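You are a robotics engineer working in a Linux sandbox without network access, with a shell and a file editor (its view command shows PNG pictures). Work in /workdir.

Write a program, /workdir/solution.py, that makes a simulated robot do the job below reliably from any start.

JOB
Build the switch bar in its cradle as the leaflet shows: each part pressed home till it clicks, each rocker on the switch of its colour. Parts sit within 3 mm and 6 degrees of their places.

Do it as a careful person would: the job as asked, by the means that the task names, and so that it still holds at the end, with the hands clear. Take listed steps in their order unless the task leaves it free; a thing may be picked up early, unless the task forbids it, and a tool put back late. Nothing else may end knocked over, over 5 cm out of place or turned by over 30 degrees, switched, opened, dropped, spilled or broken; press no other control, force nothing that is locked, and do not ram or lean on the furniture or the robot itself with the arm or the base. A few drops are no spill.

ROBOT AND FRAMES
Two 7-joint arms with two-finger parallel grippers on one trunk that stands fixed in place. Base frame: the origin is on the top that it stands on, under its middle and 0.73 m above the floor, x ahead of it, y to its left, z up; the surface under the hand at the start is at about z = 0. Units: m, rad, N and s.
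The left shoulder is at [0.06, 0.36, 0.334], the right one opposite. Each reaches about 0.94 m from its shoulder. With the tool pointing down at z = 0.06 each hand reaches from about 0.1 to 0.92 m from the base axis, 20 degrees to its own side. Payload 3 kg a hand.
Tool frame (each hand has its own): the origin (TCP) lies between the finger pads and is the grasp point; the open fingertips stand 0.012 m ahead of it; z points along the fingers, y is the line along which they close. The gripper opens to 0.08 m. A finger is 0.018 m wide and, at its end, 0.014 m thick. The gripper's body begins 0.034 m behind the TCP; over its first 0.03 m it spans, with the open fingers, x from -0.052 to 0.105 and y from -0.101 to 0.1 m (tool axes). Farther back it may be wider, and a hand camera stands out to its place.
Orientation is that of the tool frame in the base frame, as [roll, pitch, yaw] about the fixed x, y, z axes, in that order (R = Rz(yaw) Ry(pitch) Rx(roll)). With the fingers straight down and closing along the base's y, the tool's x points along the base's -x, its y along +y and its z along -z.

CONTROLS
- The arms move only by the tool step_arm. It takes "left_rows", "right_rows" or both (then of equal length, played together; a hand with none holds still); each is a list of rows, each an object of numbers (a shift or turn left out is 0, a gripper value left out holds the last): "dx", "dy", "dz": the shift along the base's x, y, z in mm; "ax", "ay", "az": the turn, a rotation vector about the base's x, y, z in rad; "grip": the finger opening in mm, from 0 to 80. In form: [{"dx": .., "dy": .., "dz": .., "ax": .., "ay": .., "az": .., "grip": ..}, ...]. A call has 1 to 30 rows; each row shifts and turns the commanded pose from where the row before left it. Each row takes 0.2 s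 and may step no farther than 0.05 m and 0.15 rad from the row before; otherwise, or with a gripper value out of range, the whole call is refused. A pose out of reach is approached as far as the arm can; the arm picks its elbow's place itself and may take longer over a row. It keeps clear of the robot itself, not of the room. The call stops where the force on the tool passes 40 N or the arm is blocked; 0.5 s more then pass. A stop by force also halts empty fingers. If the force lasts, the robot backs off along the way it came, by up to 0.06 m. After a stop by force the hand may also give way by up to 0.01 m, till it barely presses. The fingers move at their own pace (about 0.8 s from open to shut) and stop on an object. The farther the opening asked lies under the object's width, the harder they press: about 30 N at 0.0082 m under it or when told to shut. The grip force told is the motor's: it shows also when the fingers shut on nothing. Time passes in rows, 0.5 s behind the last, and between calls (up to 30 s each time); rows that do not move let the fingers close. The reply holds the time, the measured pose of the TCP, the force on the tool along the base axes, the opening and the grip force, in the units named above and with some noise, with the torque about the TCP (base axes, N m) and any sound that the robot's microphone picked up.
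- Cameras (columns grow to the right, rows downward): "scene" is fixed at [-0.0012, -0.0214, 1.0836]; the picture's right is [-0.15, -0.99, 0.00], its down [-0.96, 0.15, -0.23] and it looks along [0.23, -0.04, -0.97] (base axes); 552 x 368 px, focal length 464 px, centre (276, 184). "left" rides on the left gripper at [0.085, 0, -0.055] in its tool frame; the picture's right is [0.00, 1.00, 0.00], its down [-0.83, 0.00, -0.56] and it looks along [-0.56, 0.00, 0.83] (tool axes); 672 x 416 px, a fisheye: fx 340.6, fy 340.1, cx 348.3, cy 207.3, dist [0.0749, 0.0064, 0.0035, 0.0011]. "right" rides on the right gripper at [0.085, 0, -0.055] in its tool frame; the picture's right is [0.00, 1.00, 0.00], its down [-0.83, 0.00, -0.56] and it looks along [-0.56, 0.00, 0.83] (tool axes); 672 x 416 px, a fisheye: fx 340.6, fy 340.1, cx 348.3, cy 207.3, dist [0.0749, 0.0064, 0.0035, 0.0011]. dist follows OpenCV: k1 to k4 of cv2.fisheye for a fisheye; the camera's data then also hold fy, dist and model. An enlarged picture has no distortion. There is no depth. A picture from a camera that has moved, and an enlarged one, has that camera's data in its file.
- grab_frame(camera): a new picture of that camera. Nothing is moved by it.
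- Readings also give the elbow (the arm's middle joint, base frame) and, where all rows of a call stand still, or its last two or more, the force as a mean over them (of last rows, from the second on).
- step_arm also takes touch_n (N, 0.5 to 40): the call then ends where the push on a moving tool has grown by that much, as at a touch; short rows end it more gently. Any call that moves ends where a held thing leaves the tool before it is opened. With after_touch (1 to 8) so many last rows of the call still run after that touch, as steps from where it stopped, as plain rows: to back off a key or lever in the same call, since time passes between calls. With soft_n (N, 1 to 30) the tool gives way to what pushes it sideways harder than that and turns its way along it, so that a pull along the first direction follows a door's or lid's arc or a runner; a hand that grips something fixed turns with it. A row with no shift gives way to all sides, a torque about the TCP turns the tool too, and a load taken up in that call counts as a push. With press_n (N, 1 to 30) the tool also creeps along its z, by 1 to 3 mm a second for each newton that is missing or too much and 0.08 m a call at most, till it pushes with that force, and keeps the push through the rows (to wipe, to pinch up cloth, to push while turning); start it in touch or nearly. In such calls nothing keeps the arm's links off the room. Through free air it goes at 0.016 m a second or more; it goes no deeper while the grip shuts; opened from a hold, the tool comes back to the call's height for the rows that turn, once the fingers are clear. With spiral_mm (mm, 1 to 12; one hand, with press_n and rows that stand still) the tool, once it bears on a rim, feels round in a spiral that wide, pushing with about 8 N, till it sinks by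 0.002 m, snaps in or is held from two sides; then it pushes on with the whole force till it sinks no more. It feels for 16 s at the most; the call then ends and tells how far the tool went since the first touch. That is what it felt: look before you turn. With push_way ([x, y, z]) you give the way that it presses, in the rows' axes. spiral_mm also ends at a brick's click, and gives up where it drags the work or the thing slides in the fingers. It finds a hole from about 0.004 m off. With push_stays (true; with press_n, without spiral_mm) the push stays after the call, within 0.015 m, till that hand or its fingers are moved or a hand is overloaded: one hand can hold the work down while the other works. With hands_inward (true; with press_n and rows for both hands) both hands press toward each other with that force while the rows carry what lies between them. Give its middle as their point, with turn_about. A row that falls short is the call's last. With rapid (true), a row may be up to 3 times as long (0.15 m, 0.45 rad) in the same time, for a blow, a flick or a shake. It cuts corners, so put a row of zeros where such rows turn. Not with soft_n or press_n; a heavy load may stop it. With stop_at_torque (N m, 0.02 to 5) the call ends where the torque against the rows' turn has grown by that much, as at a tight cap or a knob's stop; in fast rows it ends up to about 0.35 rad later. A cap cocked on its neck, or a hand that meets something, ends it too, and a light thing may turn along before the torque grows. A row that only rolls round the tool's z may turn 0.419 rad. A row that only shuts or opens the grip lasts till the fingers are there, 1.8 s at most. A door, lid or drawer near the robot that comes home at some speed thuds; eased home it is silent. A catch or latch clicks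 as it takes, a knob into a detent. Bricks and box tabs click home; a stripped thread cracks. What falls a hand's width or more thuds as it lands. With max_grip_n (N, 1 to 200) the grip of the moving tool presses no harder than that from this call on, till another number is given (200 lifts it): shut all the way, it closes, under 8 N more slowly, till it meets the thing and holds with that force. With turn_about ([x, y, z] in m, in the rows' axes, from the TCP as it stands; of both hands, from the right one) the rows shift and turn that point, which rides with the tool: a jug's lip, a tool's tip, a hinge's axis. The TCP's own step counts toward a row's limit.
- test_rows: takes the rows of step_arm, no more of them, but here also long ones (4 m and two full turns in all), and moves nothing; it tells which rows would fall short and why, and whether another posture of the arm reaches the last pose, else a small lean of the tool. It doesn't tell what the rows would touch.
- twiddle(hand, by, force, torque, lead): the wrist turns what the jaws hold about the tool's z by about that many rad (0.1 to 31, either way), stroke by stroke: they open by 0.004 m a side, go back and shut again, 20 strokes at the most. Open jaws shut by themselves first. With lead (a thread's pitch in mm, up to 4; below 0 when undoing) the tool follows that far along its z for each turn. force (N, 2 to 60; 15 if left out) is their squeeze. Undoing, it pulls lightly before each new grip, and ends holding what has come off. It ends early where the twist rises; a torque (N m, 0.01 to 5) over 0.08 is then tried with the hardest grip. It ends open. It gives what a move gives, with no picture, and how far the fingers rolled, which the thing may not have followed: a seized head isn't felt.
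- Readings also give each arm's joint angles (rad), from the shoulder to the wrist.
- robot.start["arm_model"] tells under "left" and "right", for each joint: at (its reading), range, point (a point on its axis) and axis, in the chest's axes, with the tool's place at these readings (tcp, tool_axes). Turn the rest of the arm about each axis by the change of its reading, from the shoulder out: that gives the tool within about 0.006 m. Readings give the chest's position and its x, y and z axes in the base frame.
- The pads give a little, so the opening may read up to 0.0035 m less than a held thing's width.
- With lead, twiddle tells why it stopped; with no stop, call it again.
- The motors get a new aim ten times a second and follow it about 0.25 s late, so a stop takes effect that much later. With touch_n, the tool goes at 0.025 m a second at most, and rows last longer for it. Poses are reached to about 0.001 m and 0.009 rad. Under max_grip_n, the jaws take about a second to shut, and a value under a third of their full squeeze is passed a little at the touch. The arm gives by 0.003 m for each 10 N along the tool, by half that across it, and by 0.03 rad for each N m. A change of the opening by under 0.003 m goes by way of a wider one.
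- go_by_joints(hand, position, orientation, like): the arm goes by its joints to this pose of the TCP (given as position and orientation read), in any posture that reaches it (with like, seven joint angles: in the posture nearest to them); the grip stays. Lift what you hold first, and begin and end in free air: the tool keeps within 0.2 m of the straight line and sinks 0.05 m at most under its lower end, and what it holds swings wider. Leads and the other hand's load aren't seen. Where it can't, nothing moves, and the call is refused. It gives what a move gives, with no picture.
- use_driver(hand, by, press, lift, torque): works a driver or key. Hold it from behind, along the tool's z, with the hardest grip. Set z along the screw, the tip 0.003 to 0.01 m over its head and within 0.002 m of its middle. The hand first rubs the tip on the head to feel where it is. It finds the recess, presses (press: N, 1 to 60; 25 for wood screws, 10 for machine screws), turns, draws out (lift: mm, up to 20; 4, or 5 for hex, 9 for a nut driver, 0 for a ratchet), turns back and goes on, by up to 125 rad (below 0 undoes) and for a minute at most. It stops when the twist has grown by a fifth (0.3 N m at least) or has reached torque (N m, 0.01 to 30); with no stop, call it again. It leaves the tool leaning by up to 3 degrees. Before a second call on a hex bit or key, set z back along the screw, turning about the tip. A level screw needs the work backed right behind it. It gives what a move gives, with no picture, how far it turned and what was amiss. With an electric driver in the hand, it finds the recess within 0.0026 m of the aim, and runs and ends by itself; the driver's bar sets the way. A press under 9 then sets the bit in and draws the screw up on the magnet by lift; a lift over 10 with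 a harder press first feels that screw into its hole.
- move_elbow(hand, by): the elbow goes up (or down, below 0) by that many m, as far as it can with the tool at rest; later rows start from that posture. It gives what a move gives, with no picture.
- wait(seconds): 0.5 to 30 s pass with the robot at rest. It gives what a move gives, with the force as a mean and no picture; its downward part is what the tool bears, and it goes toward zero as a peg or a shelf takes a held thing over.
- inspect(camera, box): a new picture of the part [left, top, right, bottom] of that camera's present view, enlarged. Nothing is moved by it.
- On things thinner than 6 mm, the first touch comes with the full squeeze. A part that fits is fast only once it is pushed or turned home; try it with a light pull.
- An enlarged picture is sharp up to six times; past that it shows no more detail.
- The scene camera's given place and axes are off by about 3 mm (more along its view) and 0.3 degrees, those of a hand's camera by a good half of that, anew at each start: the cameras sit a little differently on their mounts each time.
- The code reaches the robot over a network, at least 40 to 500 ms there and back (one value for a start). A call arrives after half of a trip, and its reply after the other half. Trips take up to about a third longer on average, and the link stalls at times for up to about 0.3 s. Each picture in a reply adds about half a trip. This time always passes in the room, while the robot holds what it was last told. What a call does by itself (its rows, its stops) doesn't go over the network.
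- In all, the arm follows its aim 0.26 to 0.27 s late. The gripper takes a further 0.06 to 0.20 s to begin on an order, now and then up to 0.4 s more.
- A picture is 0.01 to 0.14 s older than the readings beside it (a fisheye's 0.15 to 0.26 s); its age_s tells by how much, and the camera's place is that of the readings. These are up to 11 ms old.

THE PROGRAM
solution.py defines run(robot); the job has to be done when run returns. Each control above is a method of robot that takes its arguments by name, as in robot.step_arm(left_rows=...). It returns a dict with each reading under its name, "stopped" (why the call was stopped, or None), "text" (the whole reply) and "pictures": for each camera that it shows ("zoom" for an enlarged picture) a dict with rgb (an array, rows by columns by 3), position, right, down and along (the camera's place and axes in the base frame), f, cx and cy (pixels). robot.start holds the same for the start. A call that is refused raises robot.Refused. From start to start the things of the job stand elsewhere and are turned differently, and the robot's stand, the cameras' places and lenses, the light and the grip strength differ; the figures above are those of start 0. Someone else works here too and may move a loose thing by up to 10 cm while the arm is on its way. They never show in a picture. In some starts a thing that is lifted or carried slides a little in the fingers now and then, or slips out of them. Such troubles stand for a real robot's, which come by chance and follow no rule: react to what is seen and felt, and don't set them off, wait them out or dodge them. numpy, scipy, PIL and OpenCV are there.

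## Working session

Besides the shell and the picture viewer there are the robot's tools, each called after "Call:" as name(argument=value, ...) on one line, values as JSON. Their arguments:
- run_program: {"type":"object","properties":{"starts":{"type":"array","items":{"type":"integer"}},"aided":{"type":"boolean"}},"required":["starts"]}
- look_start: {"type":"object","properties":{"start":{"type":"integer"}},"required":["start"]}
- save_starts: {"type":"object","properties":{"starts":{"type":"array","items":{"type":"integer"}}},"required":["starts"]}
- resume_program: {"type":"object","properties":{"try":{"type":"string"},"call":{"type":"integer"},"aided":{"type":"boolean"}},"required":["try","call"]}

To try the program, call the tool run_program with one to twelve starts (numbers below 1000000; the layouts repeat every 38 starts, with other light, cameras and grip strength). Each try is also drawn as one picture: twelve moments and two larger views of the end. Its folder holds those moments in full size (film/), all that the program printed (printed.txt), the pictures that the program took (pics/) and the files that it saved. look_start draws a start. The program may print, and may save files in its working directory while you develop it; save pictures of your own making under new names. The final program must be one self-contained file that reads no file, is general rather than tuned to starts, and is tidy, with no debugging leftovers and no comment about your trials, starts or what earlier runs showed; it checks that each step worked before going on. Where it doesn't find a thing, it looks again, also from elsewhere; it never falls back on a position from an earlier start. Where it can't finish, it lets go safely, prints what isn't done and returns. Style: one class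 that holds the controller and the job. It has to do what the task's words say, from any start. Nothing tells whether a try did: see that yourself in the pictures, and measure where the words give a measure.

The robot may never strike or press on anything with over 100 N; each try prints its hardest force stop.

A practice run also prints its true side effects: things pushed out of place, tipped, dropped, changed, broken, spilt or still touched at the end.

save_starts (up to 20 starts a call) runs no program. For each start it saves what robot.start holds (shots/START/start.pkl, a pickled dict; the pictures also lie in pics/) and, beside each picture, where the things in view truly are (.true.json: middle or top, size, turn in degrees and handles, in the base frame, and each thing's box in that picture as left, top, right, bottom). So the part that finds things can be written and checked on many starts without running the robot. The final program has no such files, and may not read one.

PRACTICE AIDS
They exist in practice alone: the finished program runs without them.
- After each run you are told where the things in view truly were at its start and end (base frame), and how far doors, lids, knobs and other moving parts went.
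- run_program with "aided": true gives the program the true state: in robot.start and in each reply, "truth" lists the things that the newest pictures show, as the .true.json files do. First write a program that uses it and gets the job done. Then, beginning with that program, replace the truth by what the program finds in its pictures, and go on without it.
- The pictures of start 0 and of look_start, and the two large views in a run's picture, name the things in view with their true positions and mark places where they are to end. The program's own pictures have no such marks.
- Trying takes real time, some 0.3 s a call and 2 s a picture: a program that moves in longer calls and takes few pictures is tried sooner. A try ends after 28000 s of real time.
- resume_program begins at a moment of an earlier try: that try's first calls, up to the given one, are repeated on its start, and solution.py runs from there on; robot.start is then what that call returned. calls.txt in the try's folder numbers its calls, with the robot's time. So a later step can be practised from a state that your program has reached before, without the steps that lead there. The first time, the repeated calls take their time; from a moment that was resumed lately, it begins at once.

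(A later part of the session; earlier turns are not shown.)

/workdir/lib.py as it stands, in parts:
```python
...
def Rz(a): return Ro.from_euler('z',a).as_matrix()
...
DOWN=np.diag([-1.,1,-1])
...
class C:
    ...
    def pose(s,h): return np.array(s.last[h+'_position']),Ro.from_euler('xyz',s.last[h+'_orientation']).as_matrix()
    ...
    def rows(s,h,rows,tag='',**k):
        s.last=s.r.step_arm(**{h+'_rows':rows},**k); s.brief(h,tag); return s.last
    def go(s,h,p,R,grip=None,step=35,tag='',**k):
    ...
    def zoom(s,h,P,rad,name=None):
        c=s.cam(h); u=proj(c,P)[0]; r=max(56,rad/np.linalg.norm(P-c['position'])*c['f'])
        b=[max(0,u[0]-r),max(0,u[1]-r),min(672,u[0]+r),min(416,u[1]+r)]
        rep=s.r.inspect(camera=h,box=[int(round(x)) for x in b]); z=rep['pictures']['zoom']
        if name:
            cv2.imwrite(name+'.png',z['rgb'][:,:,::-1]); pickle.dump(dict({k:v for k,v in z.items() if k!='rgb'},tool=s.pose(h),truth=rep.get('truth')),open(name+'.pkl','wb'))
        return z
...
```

```bash
cd /workdir; cat meas.py sheet.py; cat shots/0/pics/*scene.true.json | head -c 6000; ls runs | head -50
```

```text
from ba import *
NOM=np.array([[0,1,0],[-.8271,0,-.562],[-.562,0,.8271]])
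M0=np.array([-0.41,0.23,3.07,0.93,2.2,3.15])/1000
def L(n,m=M0):
    d=load(n); p,R=d['tool']; d['position']=p+R@[.085,0,-.055]; d['A']=NOM@R.T; return fix(d,m)
def gridded(d,c,half,z,yaw,res,off=(0,0)):
    cc=np.array(c[:2])+np.array([[np.cos(yaw),-np.sin(yaw)],[np.sin(yaw),np.cos(yaw)]])@np.array(off)
    im,_=rect(d,cc,half,res,z,yaw); im=np.ascontiguousarray(np.clip((im/255.)**.6*255,0,255).astype(np.uint8)); H,W=im.shape[:2]
    for t in range(-130,131):
        x=int(round(W/2+(t/1000-off[0])/res-.5)); y=int(round(H/2-(t/1000-off[1])/res-.5))
        l=14 if t%5==0 else 6
        cv2.line(im,(x,0),(x,l),(255,255,0)); cv2.line(im,(0,y),(l,y),(255,255,0))
        if t%10==0:
            cv2.putText(im,str(t),(x-8,28),0,.4,(255,255,0)); cv2.putText(im,str(t),(16,y+4),0,.4,(255,255,0))
            im[:,x:x+1][::4]=(255,255,0) if 0<=x<W else 0
            if 0<=y<H: im[y,::4]=(255,255,0)
    return im
def save(ims,cols):
    rows=[np.hstack(ims[i:i+cols]) for i in range(0,len(ims),cols)]; cv2.imwrite('v/a.png',np.vstack(rows)[:,:,::-1])
import sys
from PIL import Image,ImageDraw
def sheet(files,out,cols=3,size=672,rot=0):
    rows=(len(files)+cols-1)//cols
    ims=[Image.open(f).convert('RGB') for f in files]
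    hh=max(int(size*i.height/i.width) for i in ims)
    im=Image.new('RGB',(size*cols,hh*rows))
    for i,(f,a) in enumerate(zip(files,ims)):
        a=a.rotate(rot).resize((size,int(size*a.height/a.width)),Image.LANCZOS); ImageDraw.Draw(a).text((3,3),f.split('/')[-1],fill=(255,255,0))
        im.paste(a,((i%cols)*size,(i//cols)*hh))
    im.save(out)
if __name__=='__main__':
    sheet(sys.argv[4:],'v/a.png',int(sys.argv[1]),int(sys.argv[2]),int(sys.argv[3]))
{"time_s": 0.0, "things": [{"name": "grey back box", "centre": [0.393, 0.032, 0.013], "size": [0.174, 0.056, 0.026], "yaw": -80.0, "tilt": 0, "foot_top_z": [0.0, 0.026], "box": [191, 111, 266, 156]}, {"name": "red terminal strip", "centre": [0.37, -0.211, 0.008], "size": [0.064, 0.009, 0.015], "yaw": -70.0, "tilt": 0, "foot_top_z": [0.0, 0.015], "box": [316, 120, 340, 136]}, {"name": "blue terminal strip", "centre": [0.191, -0.174, 0.008], "size": [0.064, 0.009, 0.015], "yaw": 65.0, "tilt": 0, "foot_top_z": [0.0, 0.015], "box": [313, 195, 340, 207]}, {"name": "black grid", "centre": [0.487, 0.084, 0.015], "size": [0.174, 0.05, 0.009], "yaw": -90.0, "tilt": 0, "foot_top_z": [0.01, 0.019], "box": [166, 86, 239, 115]}, {"name": "black pilot module", "centre": [0.224, -0.02, 0.014], "size": [0.022, 0.036, 0.027], "yaw": 85.0, "tilt": 0, "foot_top_z": [0.0, 0.028], "box": [255, 189, 265, 205]}, {"name": "red switch module", "centre": [0.254, 0.177, 0.013], "size": [0.022, 0.036, 0.026], "yaw": 136.0, "tilt": 0, "foot_top_z": [0.0, 0.026], "box": [166, 189, 184, 205]}, {"name": "blue switch module", "centre": [0.182, -0.078, 0.013], "size": [0.022, 0.036, 0.026], "yaw": 119.0, "tilt": 0, "foot_top_z": [0.0, 0.026], "box": [279, 202, 295, 219]}, {"name": "grey dimmer module", "centre": [0.214, 0.031, 0.014], "size": [0.022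, 0.036, 0.028], "yaw": 85.0, "tilt": 0, "foot_top_z": [0.0, 0.029], "box": [234, 196, 245, 213]}, {"name": "white outlet module", "centre": [0.282, 0.128, 0.011], "size": [0.022, 0.036, 0.021], "yaw": -100.0, "tilt": 0, "foot_top_z": [0.0, 0.021], "box": [190, 175, 200, 191]}, {"name": "white outlet module", "centre": [0.369, 0.183, 0.011], "size": [0.022, 0.036, 0.021], "yaw": -178.0, "tilt": 0, "foot_top_z": [0.0, 0.021], "box": [159, 146, 176, 158]}, {"name": "white face plate", "centre": [0.488, -0.136, 0.015], "size": [0.178, 0.058, 0.009], "yaw": -90.0, "tilt": 0, "foot_top_z": [0.01, 0.019], "box": [253, 71, 327, 104]}, {"name": "orange lens", "centre": [0.438, -0.274, 0.007], "size": [0.016, 0.016, 0.014], "yaw": 105.0, "tilt": 0, "foot_top_z": [0.0, 0.014], "box": [344, 96, 351, 103]}, {"name": "red rocker", "centre": [0.189, -0.254, 0.006], "size": [0.019, 0.028, 0.011], "yaw": 51.0, "tilt": 0, "foot_top_z": [0.0, 0.011], "box": [353, 190, 366, 204]}, {"name": "blue rocker", "centre": [0.4, -0.293, 0.006], "size": [0.019, 0.028, 0.011], "yaw": 4.0, "tilt": 0, "foot_top_z": [0.0, 0.011], "box": [351, 107, 365, 118]}, {"name": "cream dimmer knob", "centre": [0.246, -0.413, 0.008], "size": [0.02, 0.02, 0.015], "yaw": 60.0, "tilt": 0, "foot_top_z": [0.0, 0.015], "box": [414, 159, 424, 169]}, {"name": "switch bar leaflet", "centre": [0.636, -0.06, 0.133], "size": [0.42, 0.193, 0.265], "yaw": -90.0, "tilt": 0, "foot_top_z": [0.0, 0.265], "box": [150, 0, 339, 87]}]}002_start1
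004_start0
005_start0
006_start0
007_start0
008_start0
009_start38
009_start39
010_start40
010_start41
010_start42
010_start43
010_start44
010_start45
010_start46
010_start47
010_start48
010_start49
010_start50
010_start51
011_start52
011_start53
011_start54
011_start55
011_start56
011_start57
011_start58
011_start59
011_start60
011_start61
011_start62
011_start63
012_start64
012_start65
012_start66
012_start67
012_start68
012_start69
012_start70
012_start71
012_start72
012_start73
012_start74
012_start75
```

View /workdir/start0/pics/000_scene.png

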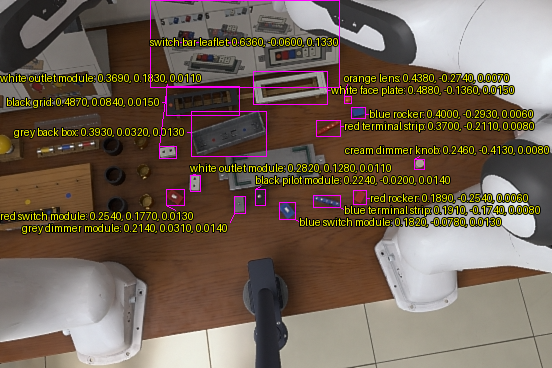

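```bash
cd /workdir; python3 sheet.py 3 600 180 runs/009_start38/s{4,3,0,5,2,1}.png; grep -l reach runs/0{09,10,11,12}*/printed.txt | head
```

```text
(no output)
```

View /workdir/v/a.png

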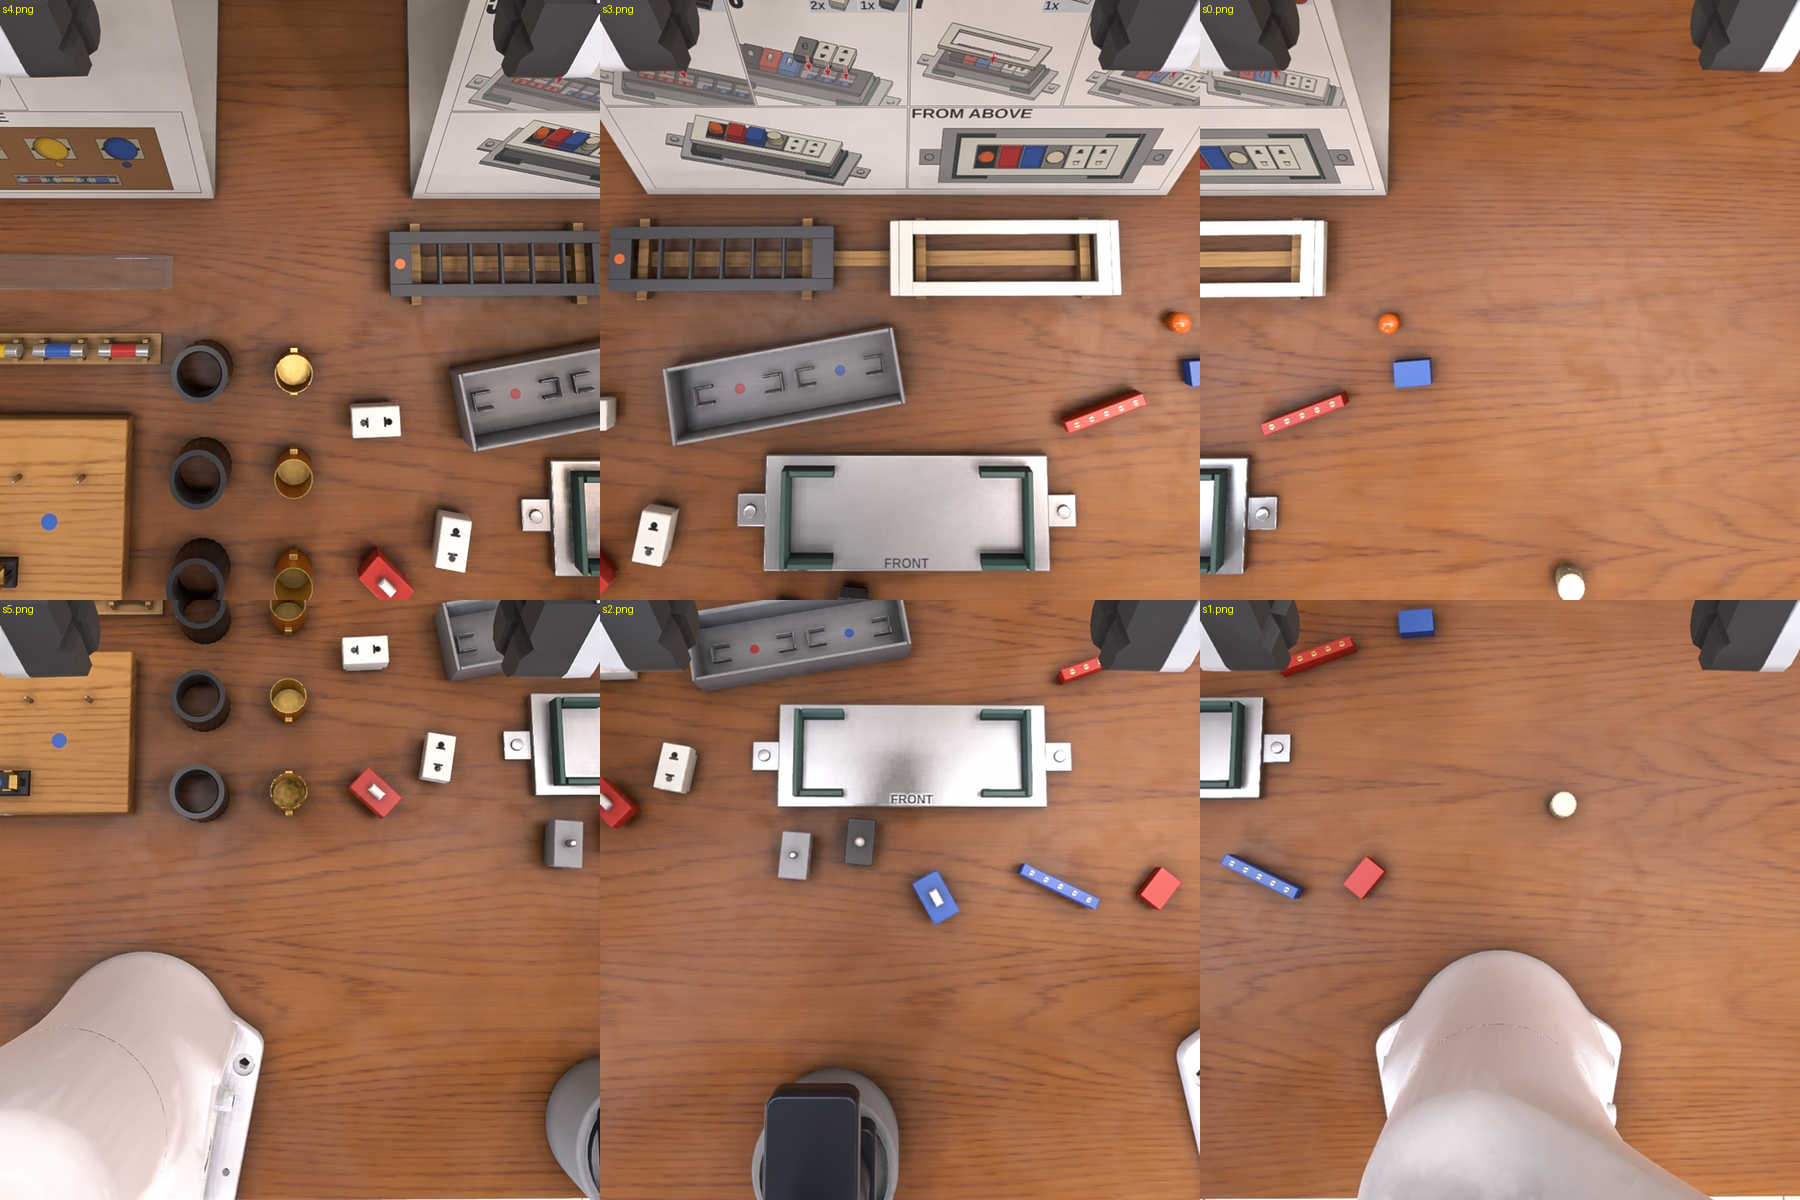

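```bash
cd /workdir; cp solution.py survey_sol.py; cat > ex.py <<'E'
from lib import *
CR=np.array([.2955,-.0601]); CY=np.radians(-90.1)
def wrap(a): return (a+np.pi)%(2*np.pi)-np.pi
class X(C):
    quiet=True
    def brief(s,h,tag='',force=False):
        r=s.last; known=('left_','right_','chest','time_s','left joints','right joints')
        extra=[l for l in r['text'].split('\n') if not l.startswith(known)]
        if force or not s.quiet or extra or r['stopped']:
            print(tag,r['time_s'],h[0],np.round(np.array(r[h+'_position'])*1000,1),np.round(r[h+'_orientation'],3),'F',r[h+'_wrist_force'],'T',r[h+'_wrist_torque'],'w',r[h+'_width'],r[h+'_finger_force'],r['stopped'] or '',extra or '')
    def say(s,h,tag=''): s.brief(h,tag,True)
    def tr(s,name,cam='scene',show=True):
        t=s.r.grab_frame(camera=cam)['truth']; t=t['things'] if isinstance(t,dict) else t
        o=[x for x in t if name in x['name']]
        if show: print('  TRUTH',[(x['name'],x['centre'],x['yaw'],x['tilt']) for x in o])
        return o
    def to(s,h,p,yaw,grip=None,**k): return s.go(h,p,Rz(yaw)@DOWN,grip,**k)
    def fine(s,h,p,yaw,n=2):
        for i in range(n): s.to(h,p,yaw,step=2.5)
    def pick(s,h,xy,yaw,z,op,tag=''):
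        p,_=s.pose(h); s.go(h,[p[0],p[1],max(p[2],.13)],s.pose(h)[1])
        s.to(h,[*xy,.13],yaw,op); s.to(h,[*xy,z+.035],yaw); s.to(h,[*xy,z+.015],yaw,step=4); s.to(h,[*xy,z],yaw,step=3); s.say(h,tag+' at')
        s.rows(h,[{'grip':0}]); s.rows(h,[{},{}]); s.say(h,tag+' shut')
        s.rows(h,[{'dz':5},{'dz':15},{'dz':30},{'dz':30},{'dz':30}]); s.say(h,tag+' up')
    def over(s,h,xy,yaw,z):
        s.to(h,[*xy,.13],yaw); s.to(h,[*xy,z+.02],yaw); s.to(h,[*xy,z+.008],yaw,step=3); s.to(h,[*xy,z],yaw,step=2); s.say(h,'over')
    def probe(s,h,n,dz=-1,lim=25,pre=0):
        if pre: s.rows(h,[{'dz':-1.5}]*pre); s.say(h,'   p')
        for i in range(n):
            s.rows(h,[{'dz':dz},{},{}]); s.say(h,'   p')
            if s.last[h+'_wrist_force'][2]>lim or s.last['stopped']: break
    def release(s,h,op):
        s.rows(h,[{'grip':op}]); s.say(h,'open'); s.rows(h,[{'dz':5},{'dz':10},{'dz':30},{'dz':30},{'dz':30}])
def slot(x): return CR+x*np.array([np.cos(CY),np.sin(CY)])
E
cat > solution.py <<'E'
import sys; sys.path.insert(0,'/workdir')
from ex import *
def run(robot):
    c=X(robot); h='right'
    c.go('left',[.4,.45,.36],DOWN)
    c.pick(h,(.393,.032),np.radians(-80),.020,80,'box')
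    c.over(h,CR,CY,.046); c.probe(h,14,pre=9); c.release(h,68); c.to(h,[.4,-.35,.2],CY); c.tr('back box')
    c.pick(h,(.370,-.211),np.radians(-70),.0135,30,'red strip')
    c.over(h,slot(-.04),CY,.045); c.probe(h,16,pre=10); c.release(h,18); c.to(h,[.4,-.35,.2],CY); c.tr('red terminal')
E
```

```text
(no output)
```

Call:
run_program(starts=[0], aided=true)

```text
start 0: the program ran to its end; ended at 100 s after 63 calls; force stops 0; side effects: none; picture: runs/013_start0/film.png
truly, at the start (base frame, m): grey back box middle [0.393, 0.032, 0.013], turned -80.0 degrees; red terminal strip middle [0.37, -0.211, 0.008], turned -70.0 degrees; blue terminal strip middle [0.191, -0.174, 0.008], turned 65.0 degrees; black grid middle [0.487, 0.084, 0.015], turned -90.0 degrees; black pilot module middle [0.224, -0.02, 0.014], turned 85.0 degrees; red switch module middle [0.254, 0.177, 0.013], turned 136.0 degrees; blue switch module middle [0.182, -0.078, 0.013], turned 119.0 degrees; grey dimmer module middle [0.214, 0.031, 0.014], turned 85.0 degrees; white outlet module middle [0.282, 0.128, 0.011], turned -100.0 degrees; white outlet module middle [0.369, 0.183, 0.011], turned -178.0 degrees; white face plate middle [0.488, -0.136, 0.015], turned -90.0 degrees; orange lens middle [0.438, -0.274, 0.007], turned 105.0 degrees; red rocker middle [0.189, -0.254, 0.006], turned 51.0 degrees; blue rocker middle [0.4, -0.293, 0.006], turned 4.0 degrees; cream dimmer knob middle [0.246, -0.413, 0.008], turned 60.0 degrees; switch bar leaflet middle [0.636, -0.06, 0.133], turned -90.0 degrees
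truly, at the end (base frame, m): grey back box middle [0.295, -0.06, 0.021], turned -90.0 degrees; red terminal strip middle [0.36, -0.261, 0.008], turned -70.0 degrees; blue terminal strip middle [0.191, -0.174, 0.008], turned 65.0 degrees; black grid middle [0.487, 0.084, 0.015], turned -90.0 degrees; black pilot module middle [0.224, -0.02, 0.014], turned 85.0 degrees; red switch module middle [0.254, 0.177, 0.013], turned 136.0 degrees; blue switch module middle [0.182, -0.078, 0.013], turned 119.0 degrees; grey dimmer module middle [0.214, 0.031, 0.014], turned 85.0 degrees; white outlet module middle [0.282, 0.128, 0.011], turned -100.0 degrees; white outlet module middle [0.369, 0.183, 0.011], turned -178.0 degrees; white face plate middle [0.488, -0.136, 0.015], turned -90.0 degrees; orange lens middle [0.438, -0.274, 0.007], turned 105.0 degrees; red rocker middle [0.189, -0.254, 0.006], turned 51.0 degrees; blue rocker middle [0.4, -0.293, 0.006], turned 4.0 degrees; cream dimmer knob middle [0.246, -0.413, 0.008], turned 60.0 degrees; yellow bulb middle [0.435, 0.56, 0.041], turned -90.0 degrees
T [-0.03, 0.02, 0.03] w 0.0002 22.5  
red strip up 62.2 r [ 369.8 -210.9  123.4] [3.140e+00 2.000e-03 1.914e+00] F [-0.5, 0.4, -0.1] T [-0.02, -0.04, 0.01] w 0.0002 23.8  
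over 69.1 r [295.8 -20.9  45.1] [3.138e+00 2.000e-03 1.567e+00] F [0.0, 1.1, 0.2] T [0.02, -0.02, 0.02] w 0.0002 23.9  
   p 71.8 r [295.1 -20.   31.6] [3.138e+00 2.000e-03 1.567e+00] F [-0.1, -0.1, -0.5] T [-0.01, -0.03, -0.03] w 0.0002 23.7  
   p 73.1 r [294.6 -21.   30.4] [3.138e+00 2.000e-03 1.567e+00] F [0.2, 0.4, 1.3] T [-0.04, 0.0, 0.02] w 0.0002 23.4  
   p 74.4 r [295.7 -21.   29. ] [3.138e+00 2.000e-03 1.567e+00] F [0.1, 0.1, 0.9] T [0.01, 0.02, -0.01] w 0.0002 23.7  
   p 75.7 r [295.5 -21.2  27.6] [3.138e+00 2.000e-03 1.567e+00] F [-0.6, -0.2, 0.4] T [0.02, 0.0, 0.04] w 0.0002 23.5  
   p 77.0 r [295.2 -20.8  27. ] [3.138e+00 2.000e-03 1.567e+00] F [-0.1, -0.3, -0.2] T [-0.04, -0.03, 0.0] w 0.0002 23.3  
   p 78.3 r [295.2 -20.9  25.8] [3.138e+00 2.000e-03 1.567e+00] F [0.3, 0.2, 0.0] T [0.02, 0.01, -0.01] w 0.0002 23.3  
   p 79.6 r [295.4 -20.9  24.5] [3.138e+00 2.000e-03 1.567e+00] F [0.7, 0.2, -1.0] T [-0.01, -0.02, 0.0] w 0.0002 23.1  
   p 81.0 r [295.2 -20.7  23.7] [3.138e+00 2.000e-03 1.567e+00] F [0.7, -0.2, -0.9] T [0.01, 0.01, -0.02] w 0.0002 23.4  
   p 82.3 r [295.1 -20.6  23.4] [3.138e+00 2.000e-03 1.567e+00] F [-0.9, 0.2, 2.3] T [0.05, -0.01, -0.01] w 0.0002 23.5  
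   p 83.6 r [295.1 -20.6  23.4] [3.138e+00 2.000e-03 1.567e+00] F [0.1, 0.5, 4.1] T [-0.02, 0.03, -0.04] w 0.0002 23.4  
   p 84.9 r [295.1 -20.6  23.3] [3.138e+00 2.000e-03 1.567e+00] F [-0.4, -0.1, 6.8] T [0.0, 0.02, -0.02] w 0.0002 23.3  
   p 86.2 r [295.1 -20.6  23.3] [3.138e+00 2.000e-03 1.567e+00] F [-2.7, -1.9, 9.5] T [-0.03, 0.05, -0.02] w 0.0002 23.7  
   p 87.5 r [295.1 -20.6  23.3] [3.138e+00 2.000e-03 1.567e+00] F [-3.6, -1.7, 12.7] T [-0.04, 0.03, 0.01] w 0.0002 23.4  
   p 88.8 r [295.1 -20.6  23.2] [3.138 0.    1.567] F [-3.2, 0.2, 15.6] T [-0.02, 0.06, -0.02] w 0.0002 23.4  
   p 90.1 r [295.1 -20.5  23.2] [3.138 0.    1.567] F [-4.8, -2.3, 19.0] T [-0.06, 0.07, 0.01] w 0.0002 23.1  
   p 91.4 r [295.1 -20.6  23.1] [3.138 0.    1.567] F [-5.4, -3.0, 22.1] T [-0.06, 0.08, 0.04] w 0.0002 23.7  
   p 92.8 r [295.1 -20.5  23.1] [3.138 0.    1.567] F [-5.4, -2.8, 26.3] T [-0.04, 0.11, -0.01] w 0.0002 23.2  
open 94.6 r [295.2 -20.6  23.7] [3.138e+00 2.000e-03 1.567e+00] F [0.3, 0.3, 0.7] T [-0.03, 0.0, 0.0] w 0.0157 0.1  
  TRUTH [('red terminal strip', [0.36, -0.261, 0.008], -70.0, 0)]
```

```bash
cd /workdir; sed -i 's/^from lib import \*/from lib import *\nnp.set_printoptions(suppress=True)/' ex.py; head -26 runs/013_start0/printed.txt | cut -c1-260; cat runs/013_start0/calls.txt | head -40 | cut -c1-100
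```

```text
box at 12.8 r [393.2  32.2  20.8] [ 3.14  -0.005  1.744] F [-0.6, 0.5, -0.1] T [0.01, -0.01, 0.02] w 0.0801 0.1  
box shut 15.8 r [393.1  32.2  20.9] [ 3.14  -0.005  1.744] F [0.6, 0.8, -0.7] T [0.06, 0.0, -0.01] w 0.0556 30.0  
box up 17.7 r [392.8  33.5 131.6] [ 3.14  -0.005  1.744] F [-0.9, 0.5, -1.1] T [0.01, -0.03, -0.01] w 0.0556 30.1  
over 24.4 r [295.7 -59.9  45.8] [-3.140e+00 -2.000e-03  1.571e+00] F [-0.2, -1.2, -0.5] T [0.02, -0.02, 0.03] w 0.0556 29.9  
   p 26.9 r [295.5 -59.8  31.6] [-3.140e+00 -2.000e-03  1.571e+00] F [-0.4, 0.3, -0.2] T [0.02, 0.01, -0.08] w 0.0556 29.8  
   p 28.2 r [295.7 -59.8  30.6] [-3.138  0.     1.567] F [-3.6, 0.8, -0.5] T [-0.03, 0.02, -0.13] w 0.0556 29.7  
   p 29.5 r [295.7 -59.8  30.5] [-3.138  0.     1.567] F [-2.5, -0.6, 0.1] T [-0.01, -0.02, -0.09] w 0.0556 30.0  
   p 30.8 r [295.7 -59.9  29.2] [-3.140e+00 -3.000e-03  1.567e+00] F [-3.9, -1.0, 1.0] T [0.13, 0.02, -0.13] w 0.0556 30.1  
   p 32.1 r [295.7 -59.9  29.2] [-3.140e+00 -3.000e-03  1.567e+00] F [-3.3, 0.1, 1.9] T [0.05, -0.01, -0.16] w 0.0556 29.7  
   p 33.5 r [295.6 -59.9  28.8] [ 3.141 -0.007  1.568] F [-3.9, -1.0, 6.0] T [0.27, -0.1, -0.04] w 0.0556 30.0  
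   p 34.8 r [295.6 -59.9  28.8] [ 3.141 -0.007  1.568] F [-4.7, 1.3, 6.6] T [0.13, -0.04, -0.18] w 0.0556 30.1  
   p 36.1 r [295.6 -59.9  28.8] [ 3.141 -0.007  1.568] F [-4.7, -0.3, 10.5] T [0.14, -0.1, -0.19] w 0.0556 29.7  
   p 37.4 r [295.6 -59.8  28.8] [ 3.141 -0.007  1.568] F [-6.2, -2.5, 13.3] T [0.17, -0.06, -0.18] w 0.0556 29.7  
   p 38.8 r [295.6 -59.7  28.7] [ 3.14  -0.007  1.568] F [-3.9, -0.2, 19.6] T [-0.1, -0.05, -0.17] w 0.0556 29.9  
   p 40.1 r [295.6 -59.7  28.7] [ 3.14  -0.007  1.568] F [-4.1, -0.6, 21.2] T [0.04, -0.02, -0.18] w 0.0556 30.0  
   p 41.4 r [295.6 -59.7  28.7] [ 3.14  -0.007  1.568] F [-4.0, -0.5, 23.9] T [0.02, -0.02, -0.12] w 0.0556 30.1  
   p 42.8 r [295.6 -59.6  28.7] [ 3.14  -0.007  1.568] F [-5.7, -3.0, 27.3] T [0.03, -0.04, -0.12] w 0.0556 30.0  
open 44.4 r [295.6 -59.5  28.7] [ 3.14  -0.007  1.568] F [0.1, 0.0, 0.0] T [-0.05, 0.0, 0.0] w 0.0679 0.0  
  TRUTH [('grey back box', [0.296, -0.06, 0.021], -90.0, 0)]
red strip at 57.9 r [ 370.5 -211.5   12.3] [3.138e+00 2.000e-03 1.914e+00] F [1.0, 0.3, 0.9] T [0.03, -0.01, -0.03] w 0.0297 0.1  
red strip shut 60.3 r [ 370.5 -211.5   12.3] [3.138e+00 2.000e-03 1.914e+00] F [0.0, -0.4, -0.1] T [-0.03, 0.02, 0.03] w 0.0002 22.5  
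red strip up 62.2 r [ 369.8 -210.9  123.4] [3.140e+00 2.000e-03 1.914e+00] F [-0.5, 0.4, -0.1] T [-0.02, -0.04, 0.01] w 0.0002 23.8  
over 69.1 r [295.8 -20.9  45.1] [3.138e+00 2.000e-03 1.567e+00] F [0.0, 1.1, 0.2] T [0.02, -0.02, 0.02] w 0.0002 23.9  
   p 71.8 r [295.1 -20.   31.6] [3.138e+00 2.000e-03 1.567e+00] F [-0.1, -0.1, -0.5] T [-0.01, -0.03, -0.03] w 0.0002 23.7  
   p 73.1 r [294.6 -21.   30.4] [3.138e+00 2.000e-03 1.567e+00] F [0.2, 0.4, 1.3] T [-0.04, 0.0, 0.02] w 0.0002 23.4  
   p 74.4 r [295.7 -21.   29. ] [3.138e+00 2.000e-03 1.567e+00] F [0.1, 0.1, 0.9] T [0.01, 0.02, -0.01] w 0.0002 23.7  
1 2.5 s step_arm
2 3.6 s step_arm
3 7.3 s step_arm
4 8.8 s step_arm
5 10.9 s step_arm
6 12.8 s step_arm
7 14.7 s step_arm
8 15.8 s step_arm
9 17.7 s step_arm
10 19.4 s step_arm
11 20.8 s step_arm
12 22.7 s step_arm
13 24.4 s step_arm
14 26.9 s step_arm
15 28.2 s step_arm
16 29.5 s step_arm
17 30.8 s step_arm
18 32.1 s step_arm
19 33.5 s step_arm
20 34.8 s step_arm
21 36.1 s step_arm
22 37.4 s step_arm
23 38.8 s step_arm
24 40.1 s step_arm
25 41.4 s step_arm
26 42.8 s step_arm
27 44.4 s step_arm
28 46.1 s step_arm
29 49.1 s step_arm
30 49.2 s grab_frame
31 50.4 s step_arm
32 52.3 s step_arm
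33 53.9 s step_arm
34 56.0 s step_arm
35 57.9 s step_arm
36 59.2 s step_arm
37 60.3 s step_arm
38 62.2 s step_arm
39 64.4 s step_arm
40 65.7 s step_arm
```

View /workdir/runs/013_start0/film.png

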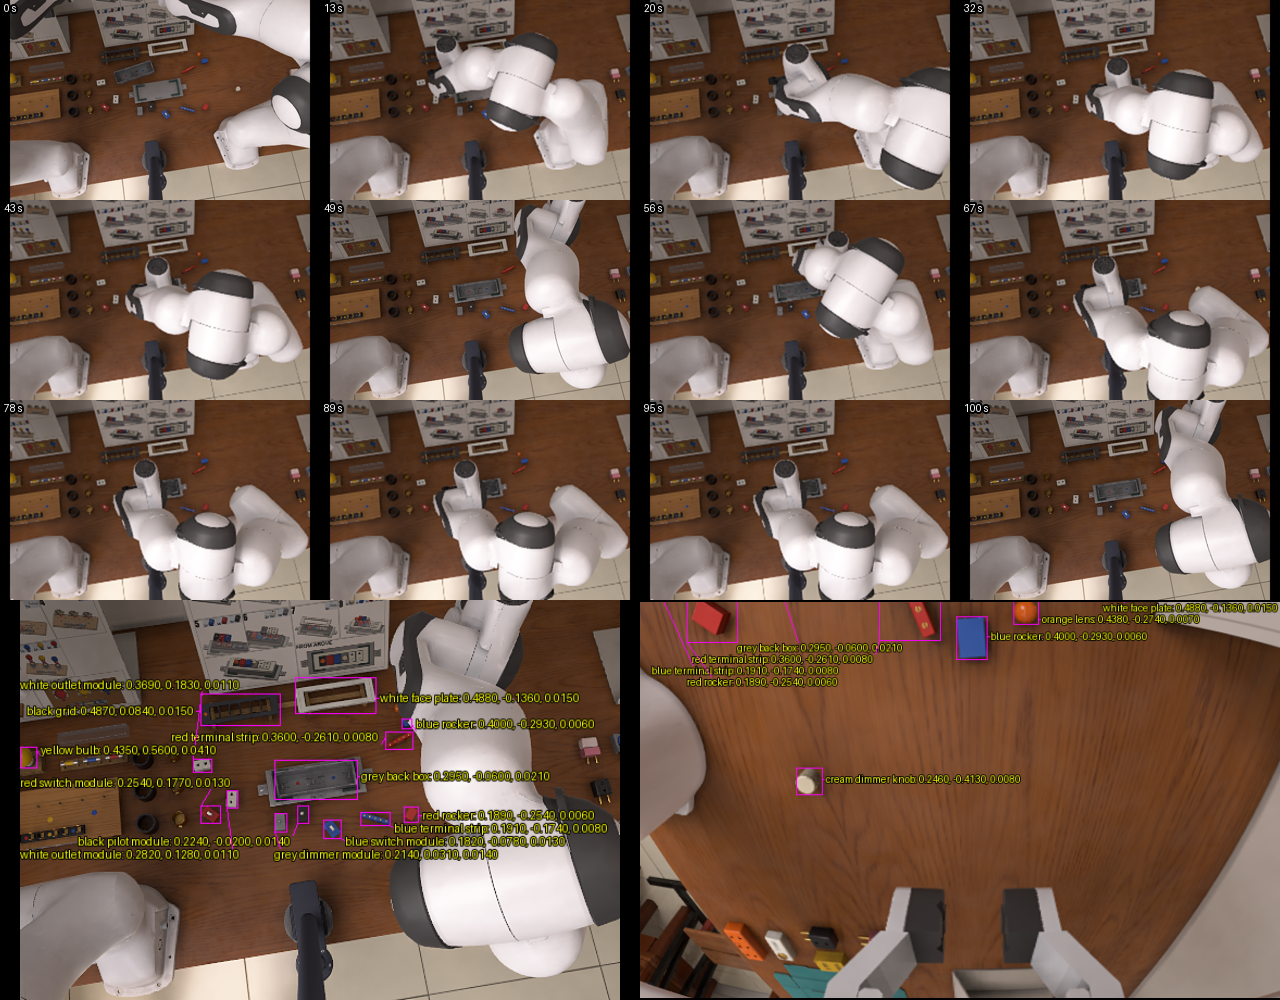

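```bash
cd /workdir; cat > solution.py <<'E'
import sys; sys.path.insert(0,'/workdir')
from ex import *
def run(robot):
    c=X(robot); h='right'
    c.go('left',[.4,.45,.36],DOWN)
    c.to(h,[*CR,.13],CY,0); c.to(h,[*CR,.03],CY); c.rows(h,[{'dz':-2}]*10,touch_n=4); c.say(h,'plate'); print(c.last['text']); c.to(h,[*CR,.13],CY)
    c.to(h,[.36,-.12,.13],CY,0); c.to(h,[.36,-.12,.025],CY); c.rows(h,[{'dz':-2}]*10,touch_n=4); c.say(h,'table')
    c.pick(h,(.393,.032),np.radians(-80),.020,80,'box')
    c.over(h,CR,CY,.046); c.rows(h,[{'dz':-2}]*12,touch_n=4); c.say(h,'touch'); c.rows(h,[{}]*10,press_n=30); c.say(h,'press'); print(c.last['text'])
    c.probe(h,3,lim=36)
    c.rows(h,[{'dz':1}]*10); c.say(h,'pull');c.rows(h,[{'dz':1}]*3); c.say(h,'pull');c.rows(h,[{'dz':1}]*2); c.say(h,'pull')
    c.release(h,68); c.to(h,[.4,-.35,.2],CY); c.tr('back box')
    t=c.tr('red terminal')[0]
    c.pick(h,t['centre'][:2],np.radians(t['yaw']),.0135,30,'red strip')
    c.over(h,slot(-.04),CY,.045); c.probe(h,16,pre=10); print(c.last['text']); c.release(h,18); c.to(h,[.4,-.35,.2],CY); c.tr('red terminal')
E
```

```text
(no output)
```

Call:
run_program(starts=[0], aided=true)

```text
start 0: the program ran to its end; ended at 107 s after 63 calls; force stops 0; side effects: none; picture: runs/014_start0/film.png
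truly, at the start (base frame, m): grey back box middle [0.393, 0.032, 0.013], turned -80.0 degrees; red terminal strip middle [0.37, -0.211, 0.008], turned -70.0 degrees; blue terminal strip middle [0.191, -0.174, 0.008], turned 65.0 degrees; black grid middle [0.487, 0.084, 0.015], turned -90.0 degrees; black pilot module middle [0.224, -0.02, 0.014], turned 85.0 degrees; red switch module middle [0.254, 0.177, 0.013], turned 136.0 degrees; blue switch module middle [0.182, -0.078, 0.013], turned 119.0 degrees; grey dimmer module middle [0.214, 0.031, 0.014], turned 85.0 degrees; white outlet module middle [0.282, 0.128, 0.011], turned -100.0 degrees; white outlet module middle [0.369, 0.183, 0.011], turned -178.0 degrees; white face plate middle [0.488, -0.136, 0.015], turned -90.0 degrees; orange lens middle [0.438, -0.274, 0.007], turned 105.0 degrees; red rocker middle [0.189, -0.254, 0.006], turned 51.0 degrees; blue rocker middle [0.4, -0.293, 0.006], turned 4.0 degrees; cream dimmer knob middle [0.246, -0.413, 0.008], turned 60.0 degrees; switch bar leaflet middle [0.636, -0.06, 0.133], turned -90.0 degrees
truly, at the end (base frame, m): grey back box middle [0.295, -0.061, 0.021], turned -90.0 degrees; red terminal strip middle [0.295, -0.021, 0.019], turned -90.0 degrees; blue terminal strip middle [0.191, -0.174, 0.008], turned 65.0 degrees; black grid middle [0.487, 0.084, 0.015], turned -90.0 degrees; black pilot module middle [0.224, -0.02, 0.014], turned 85.0 degrees; red switch module middle [0.254, 0.177, 0.013], turned 136.0 degrees; blue switch module middle [0.182, -0.078, 0.013], turned 119.0 degrees; grey dimmer module middle [0.214, 0.031, 0.014], turned 85.0 degrees; white outlet module middle [0.282, 0.128, 0.011], turned -100.0 degrees; white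 outlet module middle [0.369, 0.183, 0.011], turned -178.0 degrees; white face plate middle [0.488, -0.136, 0.015], turned -90.0 degrees; orange lens middle [0.438, -0.274, 0.007], turned 105.0 degrees; red rocker middle [0.189, -0.254, 0.006], turned 51.0 degrees; blue rocker middle [0.4, -0.293, 0.006], turned 4.0 degrees; cream dimmer knob middle [0.246, -0.413, 0.008], turned 60.0 degrees; yellow bulb middle [0.435, 0.56, 0.041], turned -90.0 degrees
.567] F [0.5, 2.3, -0.4] T [0.03, -0.03, 0.01] w 0.0086 29.5  
   p 86.6 r [295.3 -20.8  26. ] [3.14  0.    1.567] F [0.5, 0.8, 0.0] T [0.03, 0.0, -0.03] w 0.0086 30.3  
   p 87.9 r [295.2 -20.5  25.1] [3.14  0.002 1.569] F [-0.5, 1.7, 0.8] T [-0.03, 0.02, 0.02] w 0.0086 29.4  
 89.2 r [295.2 -19.8  24. ] [3.14  0.    1.567] F [0.4, 3.6, -0.5] T [0.07, -0.01, 0.01] w 0.0086 29.7  ['heard: snap']
   p 89.2 r [295.2 -19.8  24. ] [3.14  0.    1.567] F [0.4, 3.6, -0.5] T [0.07, -0.01, 0.01] w 0.0086 29.7  ['heard: snap']
   p 90.5 r [295.2 -19.8  24. ] [-3.138  0.     1.567] F [-0.5, 4.1, 3.1] T [-0.07, -0.1, 0.0] w 0.0086 30.4  
   p 91.8 r [295.2 -19.8  23.9] [-3.14   0.     1.567] F [-0.4, 3.7, 5.9] T [-0.1, -0.12, -0.03] w 0.0086 30.2  
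   p 93.2 r [295.3 -19.8  23.8] [-3.138  0.     1.567] F [-1.6, 2.9, 9.4] T [-0.06, -0.13, -0.02] w 0.0086 29.9  
   p 94.7 r [295.4 -19.8  23.8] [-3.138  0.     1.567] F [-1.9, 1.6, 13.0] T [-0.07, -0.01, -0.01] w 0.0086 31.0  
   p 96.0 r [295.5 -19.8  23.8] [-3.138  0.     1.567] F [-3.3, 1.4, 15.7] T [-0.08, -0.03, -0.02] w 0.0086 30.3  
   p 97.3 r [295.7 -19.8  23.8] [-3.138 -0.002  1.567] F [-3.4, 1.3, 19.3] T [-0.11, -0.05, -0.05] w 0.0086 29.8  
   p 98.6 r [295.7 -19.8  23.8] [-3.138 -0.002  1.567] F [-2.3, 3.2, 22.1] T [-0.14, -0.05, -0.01] w 0.0086 29.8  
   p 99.9 r [295.7 -19.8  23.7] [-3.136 -0.002  1.567] F [-5.3, 0.7, 25.3] T [-0.1, 0.0, -0.06] w 0.0086 29.9  
time_s: 99.9
left_position: [0.3974, 0.4481, 0.3608]
left_orientation: [3.142, 0.0, -3.142]
left_wrist_force: [0.2, -0.2, 0.2]
left_mean force: [0.01, 0.09, -0.06]
left_wrist_torque: [0.0, 0.02, -0.03]
left_width: 0.0797
left_finger_force: 0.0
left_joint angles: [-0.054, -0.661, -0.176, 2.606, -0.117, 1.194, -0.15]
left_elbow: [-0.0717, 0.3684, 0.6324]
right_position: [0.2957, -0.0198, 0.0237]
right_orientation: [-3.136, -0.002, 1.567]
right_wrist_force: [-5.3, 0.7, 25.3]
right_mean force: [-4.71, 0.38, 25.94]
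right_wrist_torque: [-0.1, 0.0, -0.06]
right_width: 0.0086
right_finger_force: 29.9
right_joint angles: [-1.047, -0.679, 2.236, 2.512, 1.285, 0.546, 1.646]
right_elbow: [-0.0021, -0.1224, 0.5475]
right joints allow a turn about the tool's z of: [0.349, -5.585]
chest position: [-0.0003, 0.0, 0.3341]
chest axes: [[1.0, 0.0, 0.0002], [0.0, 1.0, 0.0], [-0.0002, 0.0, 1.0]]
open 101.9 r [295.6 -19.9  23.9] [-3.136  0.     1.567] F [-0.2, 0.1, 0.7] T [-0.03, -0.02, 0.01] w 0.0157 0.1  
  TRUTH [('red terminal strip', [0.295, -0.021, 0.019], -90.0, 0)]
```

```bash
cd /workdir; head -70 runs/014_start0/printed.txt | grep -v '^left\|^right_\|^chest\|^time' | cut -c1-300
```

```text
 10.1 r [295.3 -58.5  20.4] [3.14  0.    1.566] F [-0.5, -0.5, 0.2] T [0.01, -0.01, -0.01] w 0.0 21.5 stopped in row 7 (right hand): the force on the tool changed by as much as was asked; the commanded pose now lies on the row's line, as far along as the tool got ["stopped in row 7 (right hand): the
plate 10.1 r [295.3 -58.5  20.4] [3.14  0.    1.566] F [-0.5, -0.5, 0.2] T [0.01, -0.01, -0.01] w 0.0 21.5 stopped in row 7 (right hand): the force on the tool changed by as much as was asked; the commanded pose now lies on the row's line, as far along as the tool got ["stopped in row 7 (right hand)
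right joints allow a turn about the tool's z of: [0.524, -5.585]
stopped in row 7 (right hand): the force on the tool changed by as much as was asked; the commanded pose now lies on the row's line, as far along as the tool got
 17.4 r [ 362.2 -119.8   12.3] [-3.14   0.003  1.568] F [-0.1, 0.3, 0.9] T [0.02, 0.02, -0.03] w 0.0 21.9 stopped in row 8 (right hand): the force on the tool changed by as much as was asked; the commanded pose now lies on the row's line, as far along as the tool got ["stopped in row 8 (right hand):
table 17.4 r [ 362.2 -119.8   12.3] [-3.14   0.003  1.568] F [-0.1, 0.3, 0.9] T [0.02, 0.02, -0.03] w 0.0 21.9 stopped in row 8 (right hand): the force on the tool changed by as much as was asked; the commanded pose now lies on the row's line, as far along as the tool got ["stopped in row 8 (right h
box at 26.5 r [392.4  33.4  19.5] [ 3.14  -0.005  1.745] F [0.4, 0.0, -0.4] T [0.02, 0.03, -0.01] w 0.08 0.2  
box shut 29.5 r [393.2  32.8  19.6] [ 3.138 -0.005  1.743] F [0.7, 0.1, 0.6] T [0.03, -0.04, 0.02] w 0.0559 29.8  
box up 31.2 r [392.8  33.6 130.2] [ 3.14  -0.005  1.745] F [-0.3, 1.1, -0.7] T [0.01, -0.03, -0.02] w 0.0559 29.9  
over 38.0 r [295.3 -58.7  45.6] [3.138 0.002 1.567] F [0.0, 0.1, -0.5] T [0.03, -0.05, 0.0] w 0.0559 29.7  
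 40.9 r [295.4 -59.1  27.8] [3.138 0.    1.567] F [1.0, -0.3, 0.2] T [0.06, 0.0, 0.0] w 0.0559 30.2 stopped in row 11 (right hand): the force on the tool changed by as much as was asked; the commanded pose now lies on the row's line, as far along as the tool got ["stopped in row 11 (right hand): the
touch 40.9 r [295.4 -59.1  27.8] [3.138 0.    1.567] F [1.0, -0.3, 0.2] T [0.06, 0.0, 0.0] w 0.0559 30.2 stopped in row 11 (right hand): the force on the tool changed by as much as was asked; the commanded pose now lies on the row's line, as far along as the tool got ["stopped in row 11 (right hand)
press 43.6 r [295.5 -59.1  27.3] [ 3.138 -0.003  1.567] F [-4.7, -2.8, 30.7] T [0.01, 0.11, 0.02] w 0.0559 30.3  
right joints allow a turn about the tool's z of: [0.524, -5.411]
   p 44.9 r [295.5 -59.1  27.3] [ 3.138 -0.003  1.567] F [-5.1, -3.2, 30.7] T [0.06, 0.11, 0.03] w 0.0559 29.8  
   p 46.2 r [295.9 -59.   27.3] [ 3.138 -0.002  1.567] F [-3.9, -5.4, 36.3] T [0.04, 0.14, 0.04] w 0.0559 29.8  
pull 48.9 r [295.4 -59.   27.6] [ 3.138 -0.002  1.567] F [0.3, -0.8, 0.2] T [0.13, 0.01, -0.03] w 0.0559 30.4  
pull 50.2 r [294.9 -59.   29.9] [3.138 0.002 1.569] F [-0.3, -0.1, -1.2] T [-0.01, 0.0, 0.04] w 0.0559 29.8  
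pull 51.3 r [295.1 -59.1  31.6] [3.138 0.002 1.567] F [-0.6, 0.1, -0.7] T [0.0, -0.03, 0.01] w 0.0559 29.7  
open 52.4 r [295.1 -59.1  31.5] [3.138 0.002 1.573] F [-0.3, 0.0, -0.3] T [0.0, 0.0, 0.0] w 0.068 0.1  
  TRUTH [('grey back box', [0.295, -0.06, 0.021], -90.0, 0)]
  TRUTH [('red terminal strip', [0.37, -0.211, 0.008], -70.0, 0)]
red strip at 66.8 r [ 371.1 -210.5   12.9] [-3.141  0.002  1.92 ] F [-0.2, -0.7, -0.9] T [0.01, -0.01, -0.04] w 0.03 0.0  
red strip shut 69.4 r [ 371.1 -210.5   13. ] [-3.141  0.002  1.92 ] F [0.2, -0.6, 0.5] T [0.01, 0.03, 0.01] w 0.0086 29.9  
red strip up 71.4 r [ 370.3 -209.6  123.8] [-3.141  0.     1.92 ] F [0.2, -0.3, -0.7] T [0.01, -0.01, -0.01] w 0.0086 30.2  
over 78.6 r [296.2 -20.7  45. ] [3.14  0.002 1.567] F [-0.4, 0.7, 0.0] T [0.01, 0.0, 0.0] w 0.0086 29.7  
   p 81.3 r [295.  -20.5  30.6] [3.14  0.    1.567] F [0.3, 0.1, -0.6] T [0.02, -0.03, -0.01] w 0.0086 29.8  
   p 82.7 r [294.8 -20.4  29.7] [3.14  0.002 1.567] F [0.7, -0.8, 1.2] T [0.04, 0.0, 0.0] w 0.0086 29.9  
   p 84.0 r [295.3 -21.3  28.1] [3.14  0.002 1.567] F [-0.8, -0.9, -0.6] T [0.02, 0.02, -0.04] w 0.0086 29.5  
   p 85.3 r [295.2 -21.   27. ] [3.14  0.    1.567] F [0.5, 2.3, -0.4] T [0.03, -0.03, 0.01] w 0.0086 29.5  
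```

```bash
cd /workdir; cat >> ex.py <<'E'
BASE={'left':np.array([.06,.36]),'right':np.array([.06,-.36])}
PY={'left':CY,'right':CY+np.pi}
def brief2(s,h,tag='',force=False):
    r=s.last; known=('left_','right_','chest','time_s','left joints','right joints','stopped in')
    extra=[l[:200] for l in r['text'].split('\n') if not l.startswith(known)]
    if force or extra or (r['stopped'] and 'as was asked' not in r['stopped']):
        print(tag,h[0],np.round(np.array(r[h+'_position'])*1000,1),'F',r.get(h+'_mean force',r[h+'_wrist_force']),'T',r[h+'_wrist_torque'],'w',r[h+'_width'],(r['stopped'] or '')[:70],extra or '')
X.brief=brief2
def park(s,h):
    p,R=s.pose(h); s.go(h,[p[0],p[1],max(p[2],.16)],R); s.to(h,[.4,.45 if h=='left' else -.45,.25],0)
X.park=park
def goodyaw(h,xy,yaw,per=np.pi):
    d=np.array(xy)-BASE[h]; mid=np.arctan2(d[1],d[0])+.5
    return yaw+per*np.round((mid-yaw)/per)
def shot(s,h,name,rad=.035,dz=0):
    p,R=s.pose(h); s.zoom(h,p+R@[0,0,dz],rad,name)
X.shot=shot
def job(s,h,name,x,zg,op,zbot,ropen,off=0,k=0,place=None,lim=14,sub=0):
    s.park(h); t=s.tr(name)[k]; xy=t['centre'][:2]; yaw=goodyaw(h,xy,np.radians(t['yaw'])+off); nm=name.replace(' ','_')+str(sub)
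    s.to(h,[*xy,.13],yaw,op); s.to(h,[*xy,zg+.045],yaw); s.shot(h,nm+'_hover',.05,.045)
    s.to(h,[*xy,zg+.015],yaw,step=4); s.to(h,[*xy,zg],yaw,step=3); s.say(h,name+' at'); z0=s.pose(h)[0][2]
    s.rows(h,[{'grip':0}]); s.rows(h,[{},{}]); s.say(h,' shut');  s.shot(h,nm+'_shut')
    s.rows(h,[{'dz':5},{'dz':15},{'dz':30},{'dz':30},{'dz':30}])
    py=PY[h] if place is None else place
    s.over(h,slot(x),py,zbot+z0+.016); s.shot(h,nm+'_over',.045,.01); print('  expect',1000*(zbot+z0))
    s.rows(h,[{'dz':-1.5}]*7); s.say(h,'   p')
    for i in range(14):
        s.rows(h,[{'dz':-1},{},{}]); s.say(h,'   p')
        if 'heard' in s.last['text'] or s.last[h+'_wrist_force'][2]>30 or s.last['stopped']: break
    s.rows(h,[{}]*4,press_n=12); s.say(h,' pressed')
    s.release(h,ropen); s.shot(h,nm+'_after',.1,.1); s.park(h); s.tr(name)
X.job=job
E
cat > solution.py <<'E'
import sys; sys.path.insert(0,'/workdir')
from ex import *
def run(robot):
    c=X(robot); c.park('right')
    c.job('left','blue terminal',.04,.0135,30,.011,18)
    c.job('right','black grid',0,.024,10,.029-.010,10,off=np.pi/2,place=CY+np.pi/2)
    c.job('right','pilot',-.06,.0235,56,.029,46)
    c.job('right','red switch',-.036,.0235,56,.029,46)
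E
```

```text
(no output)
```

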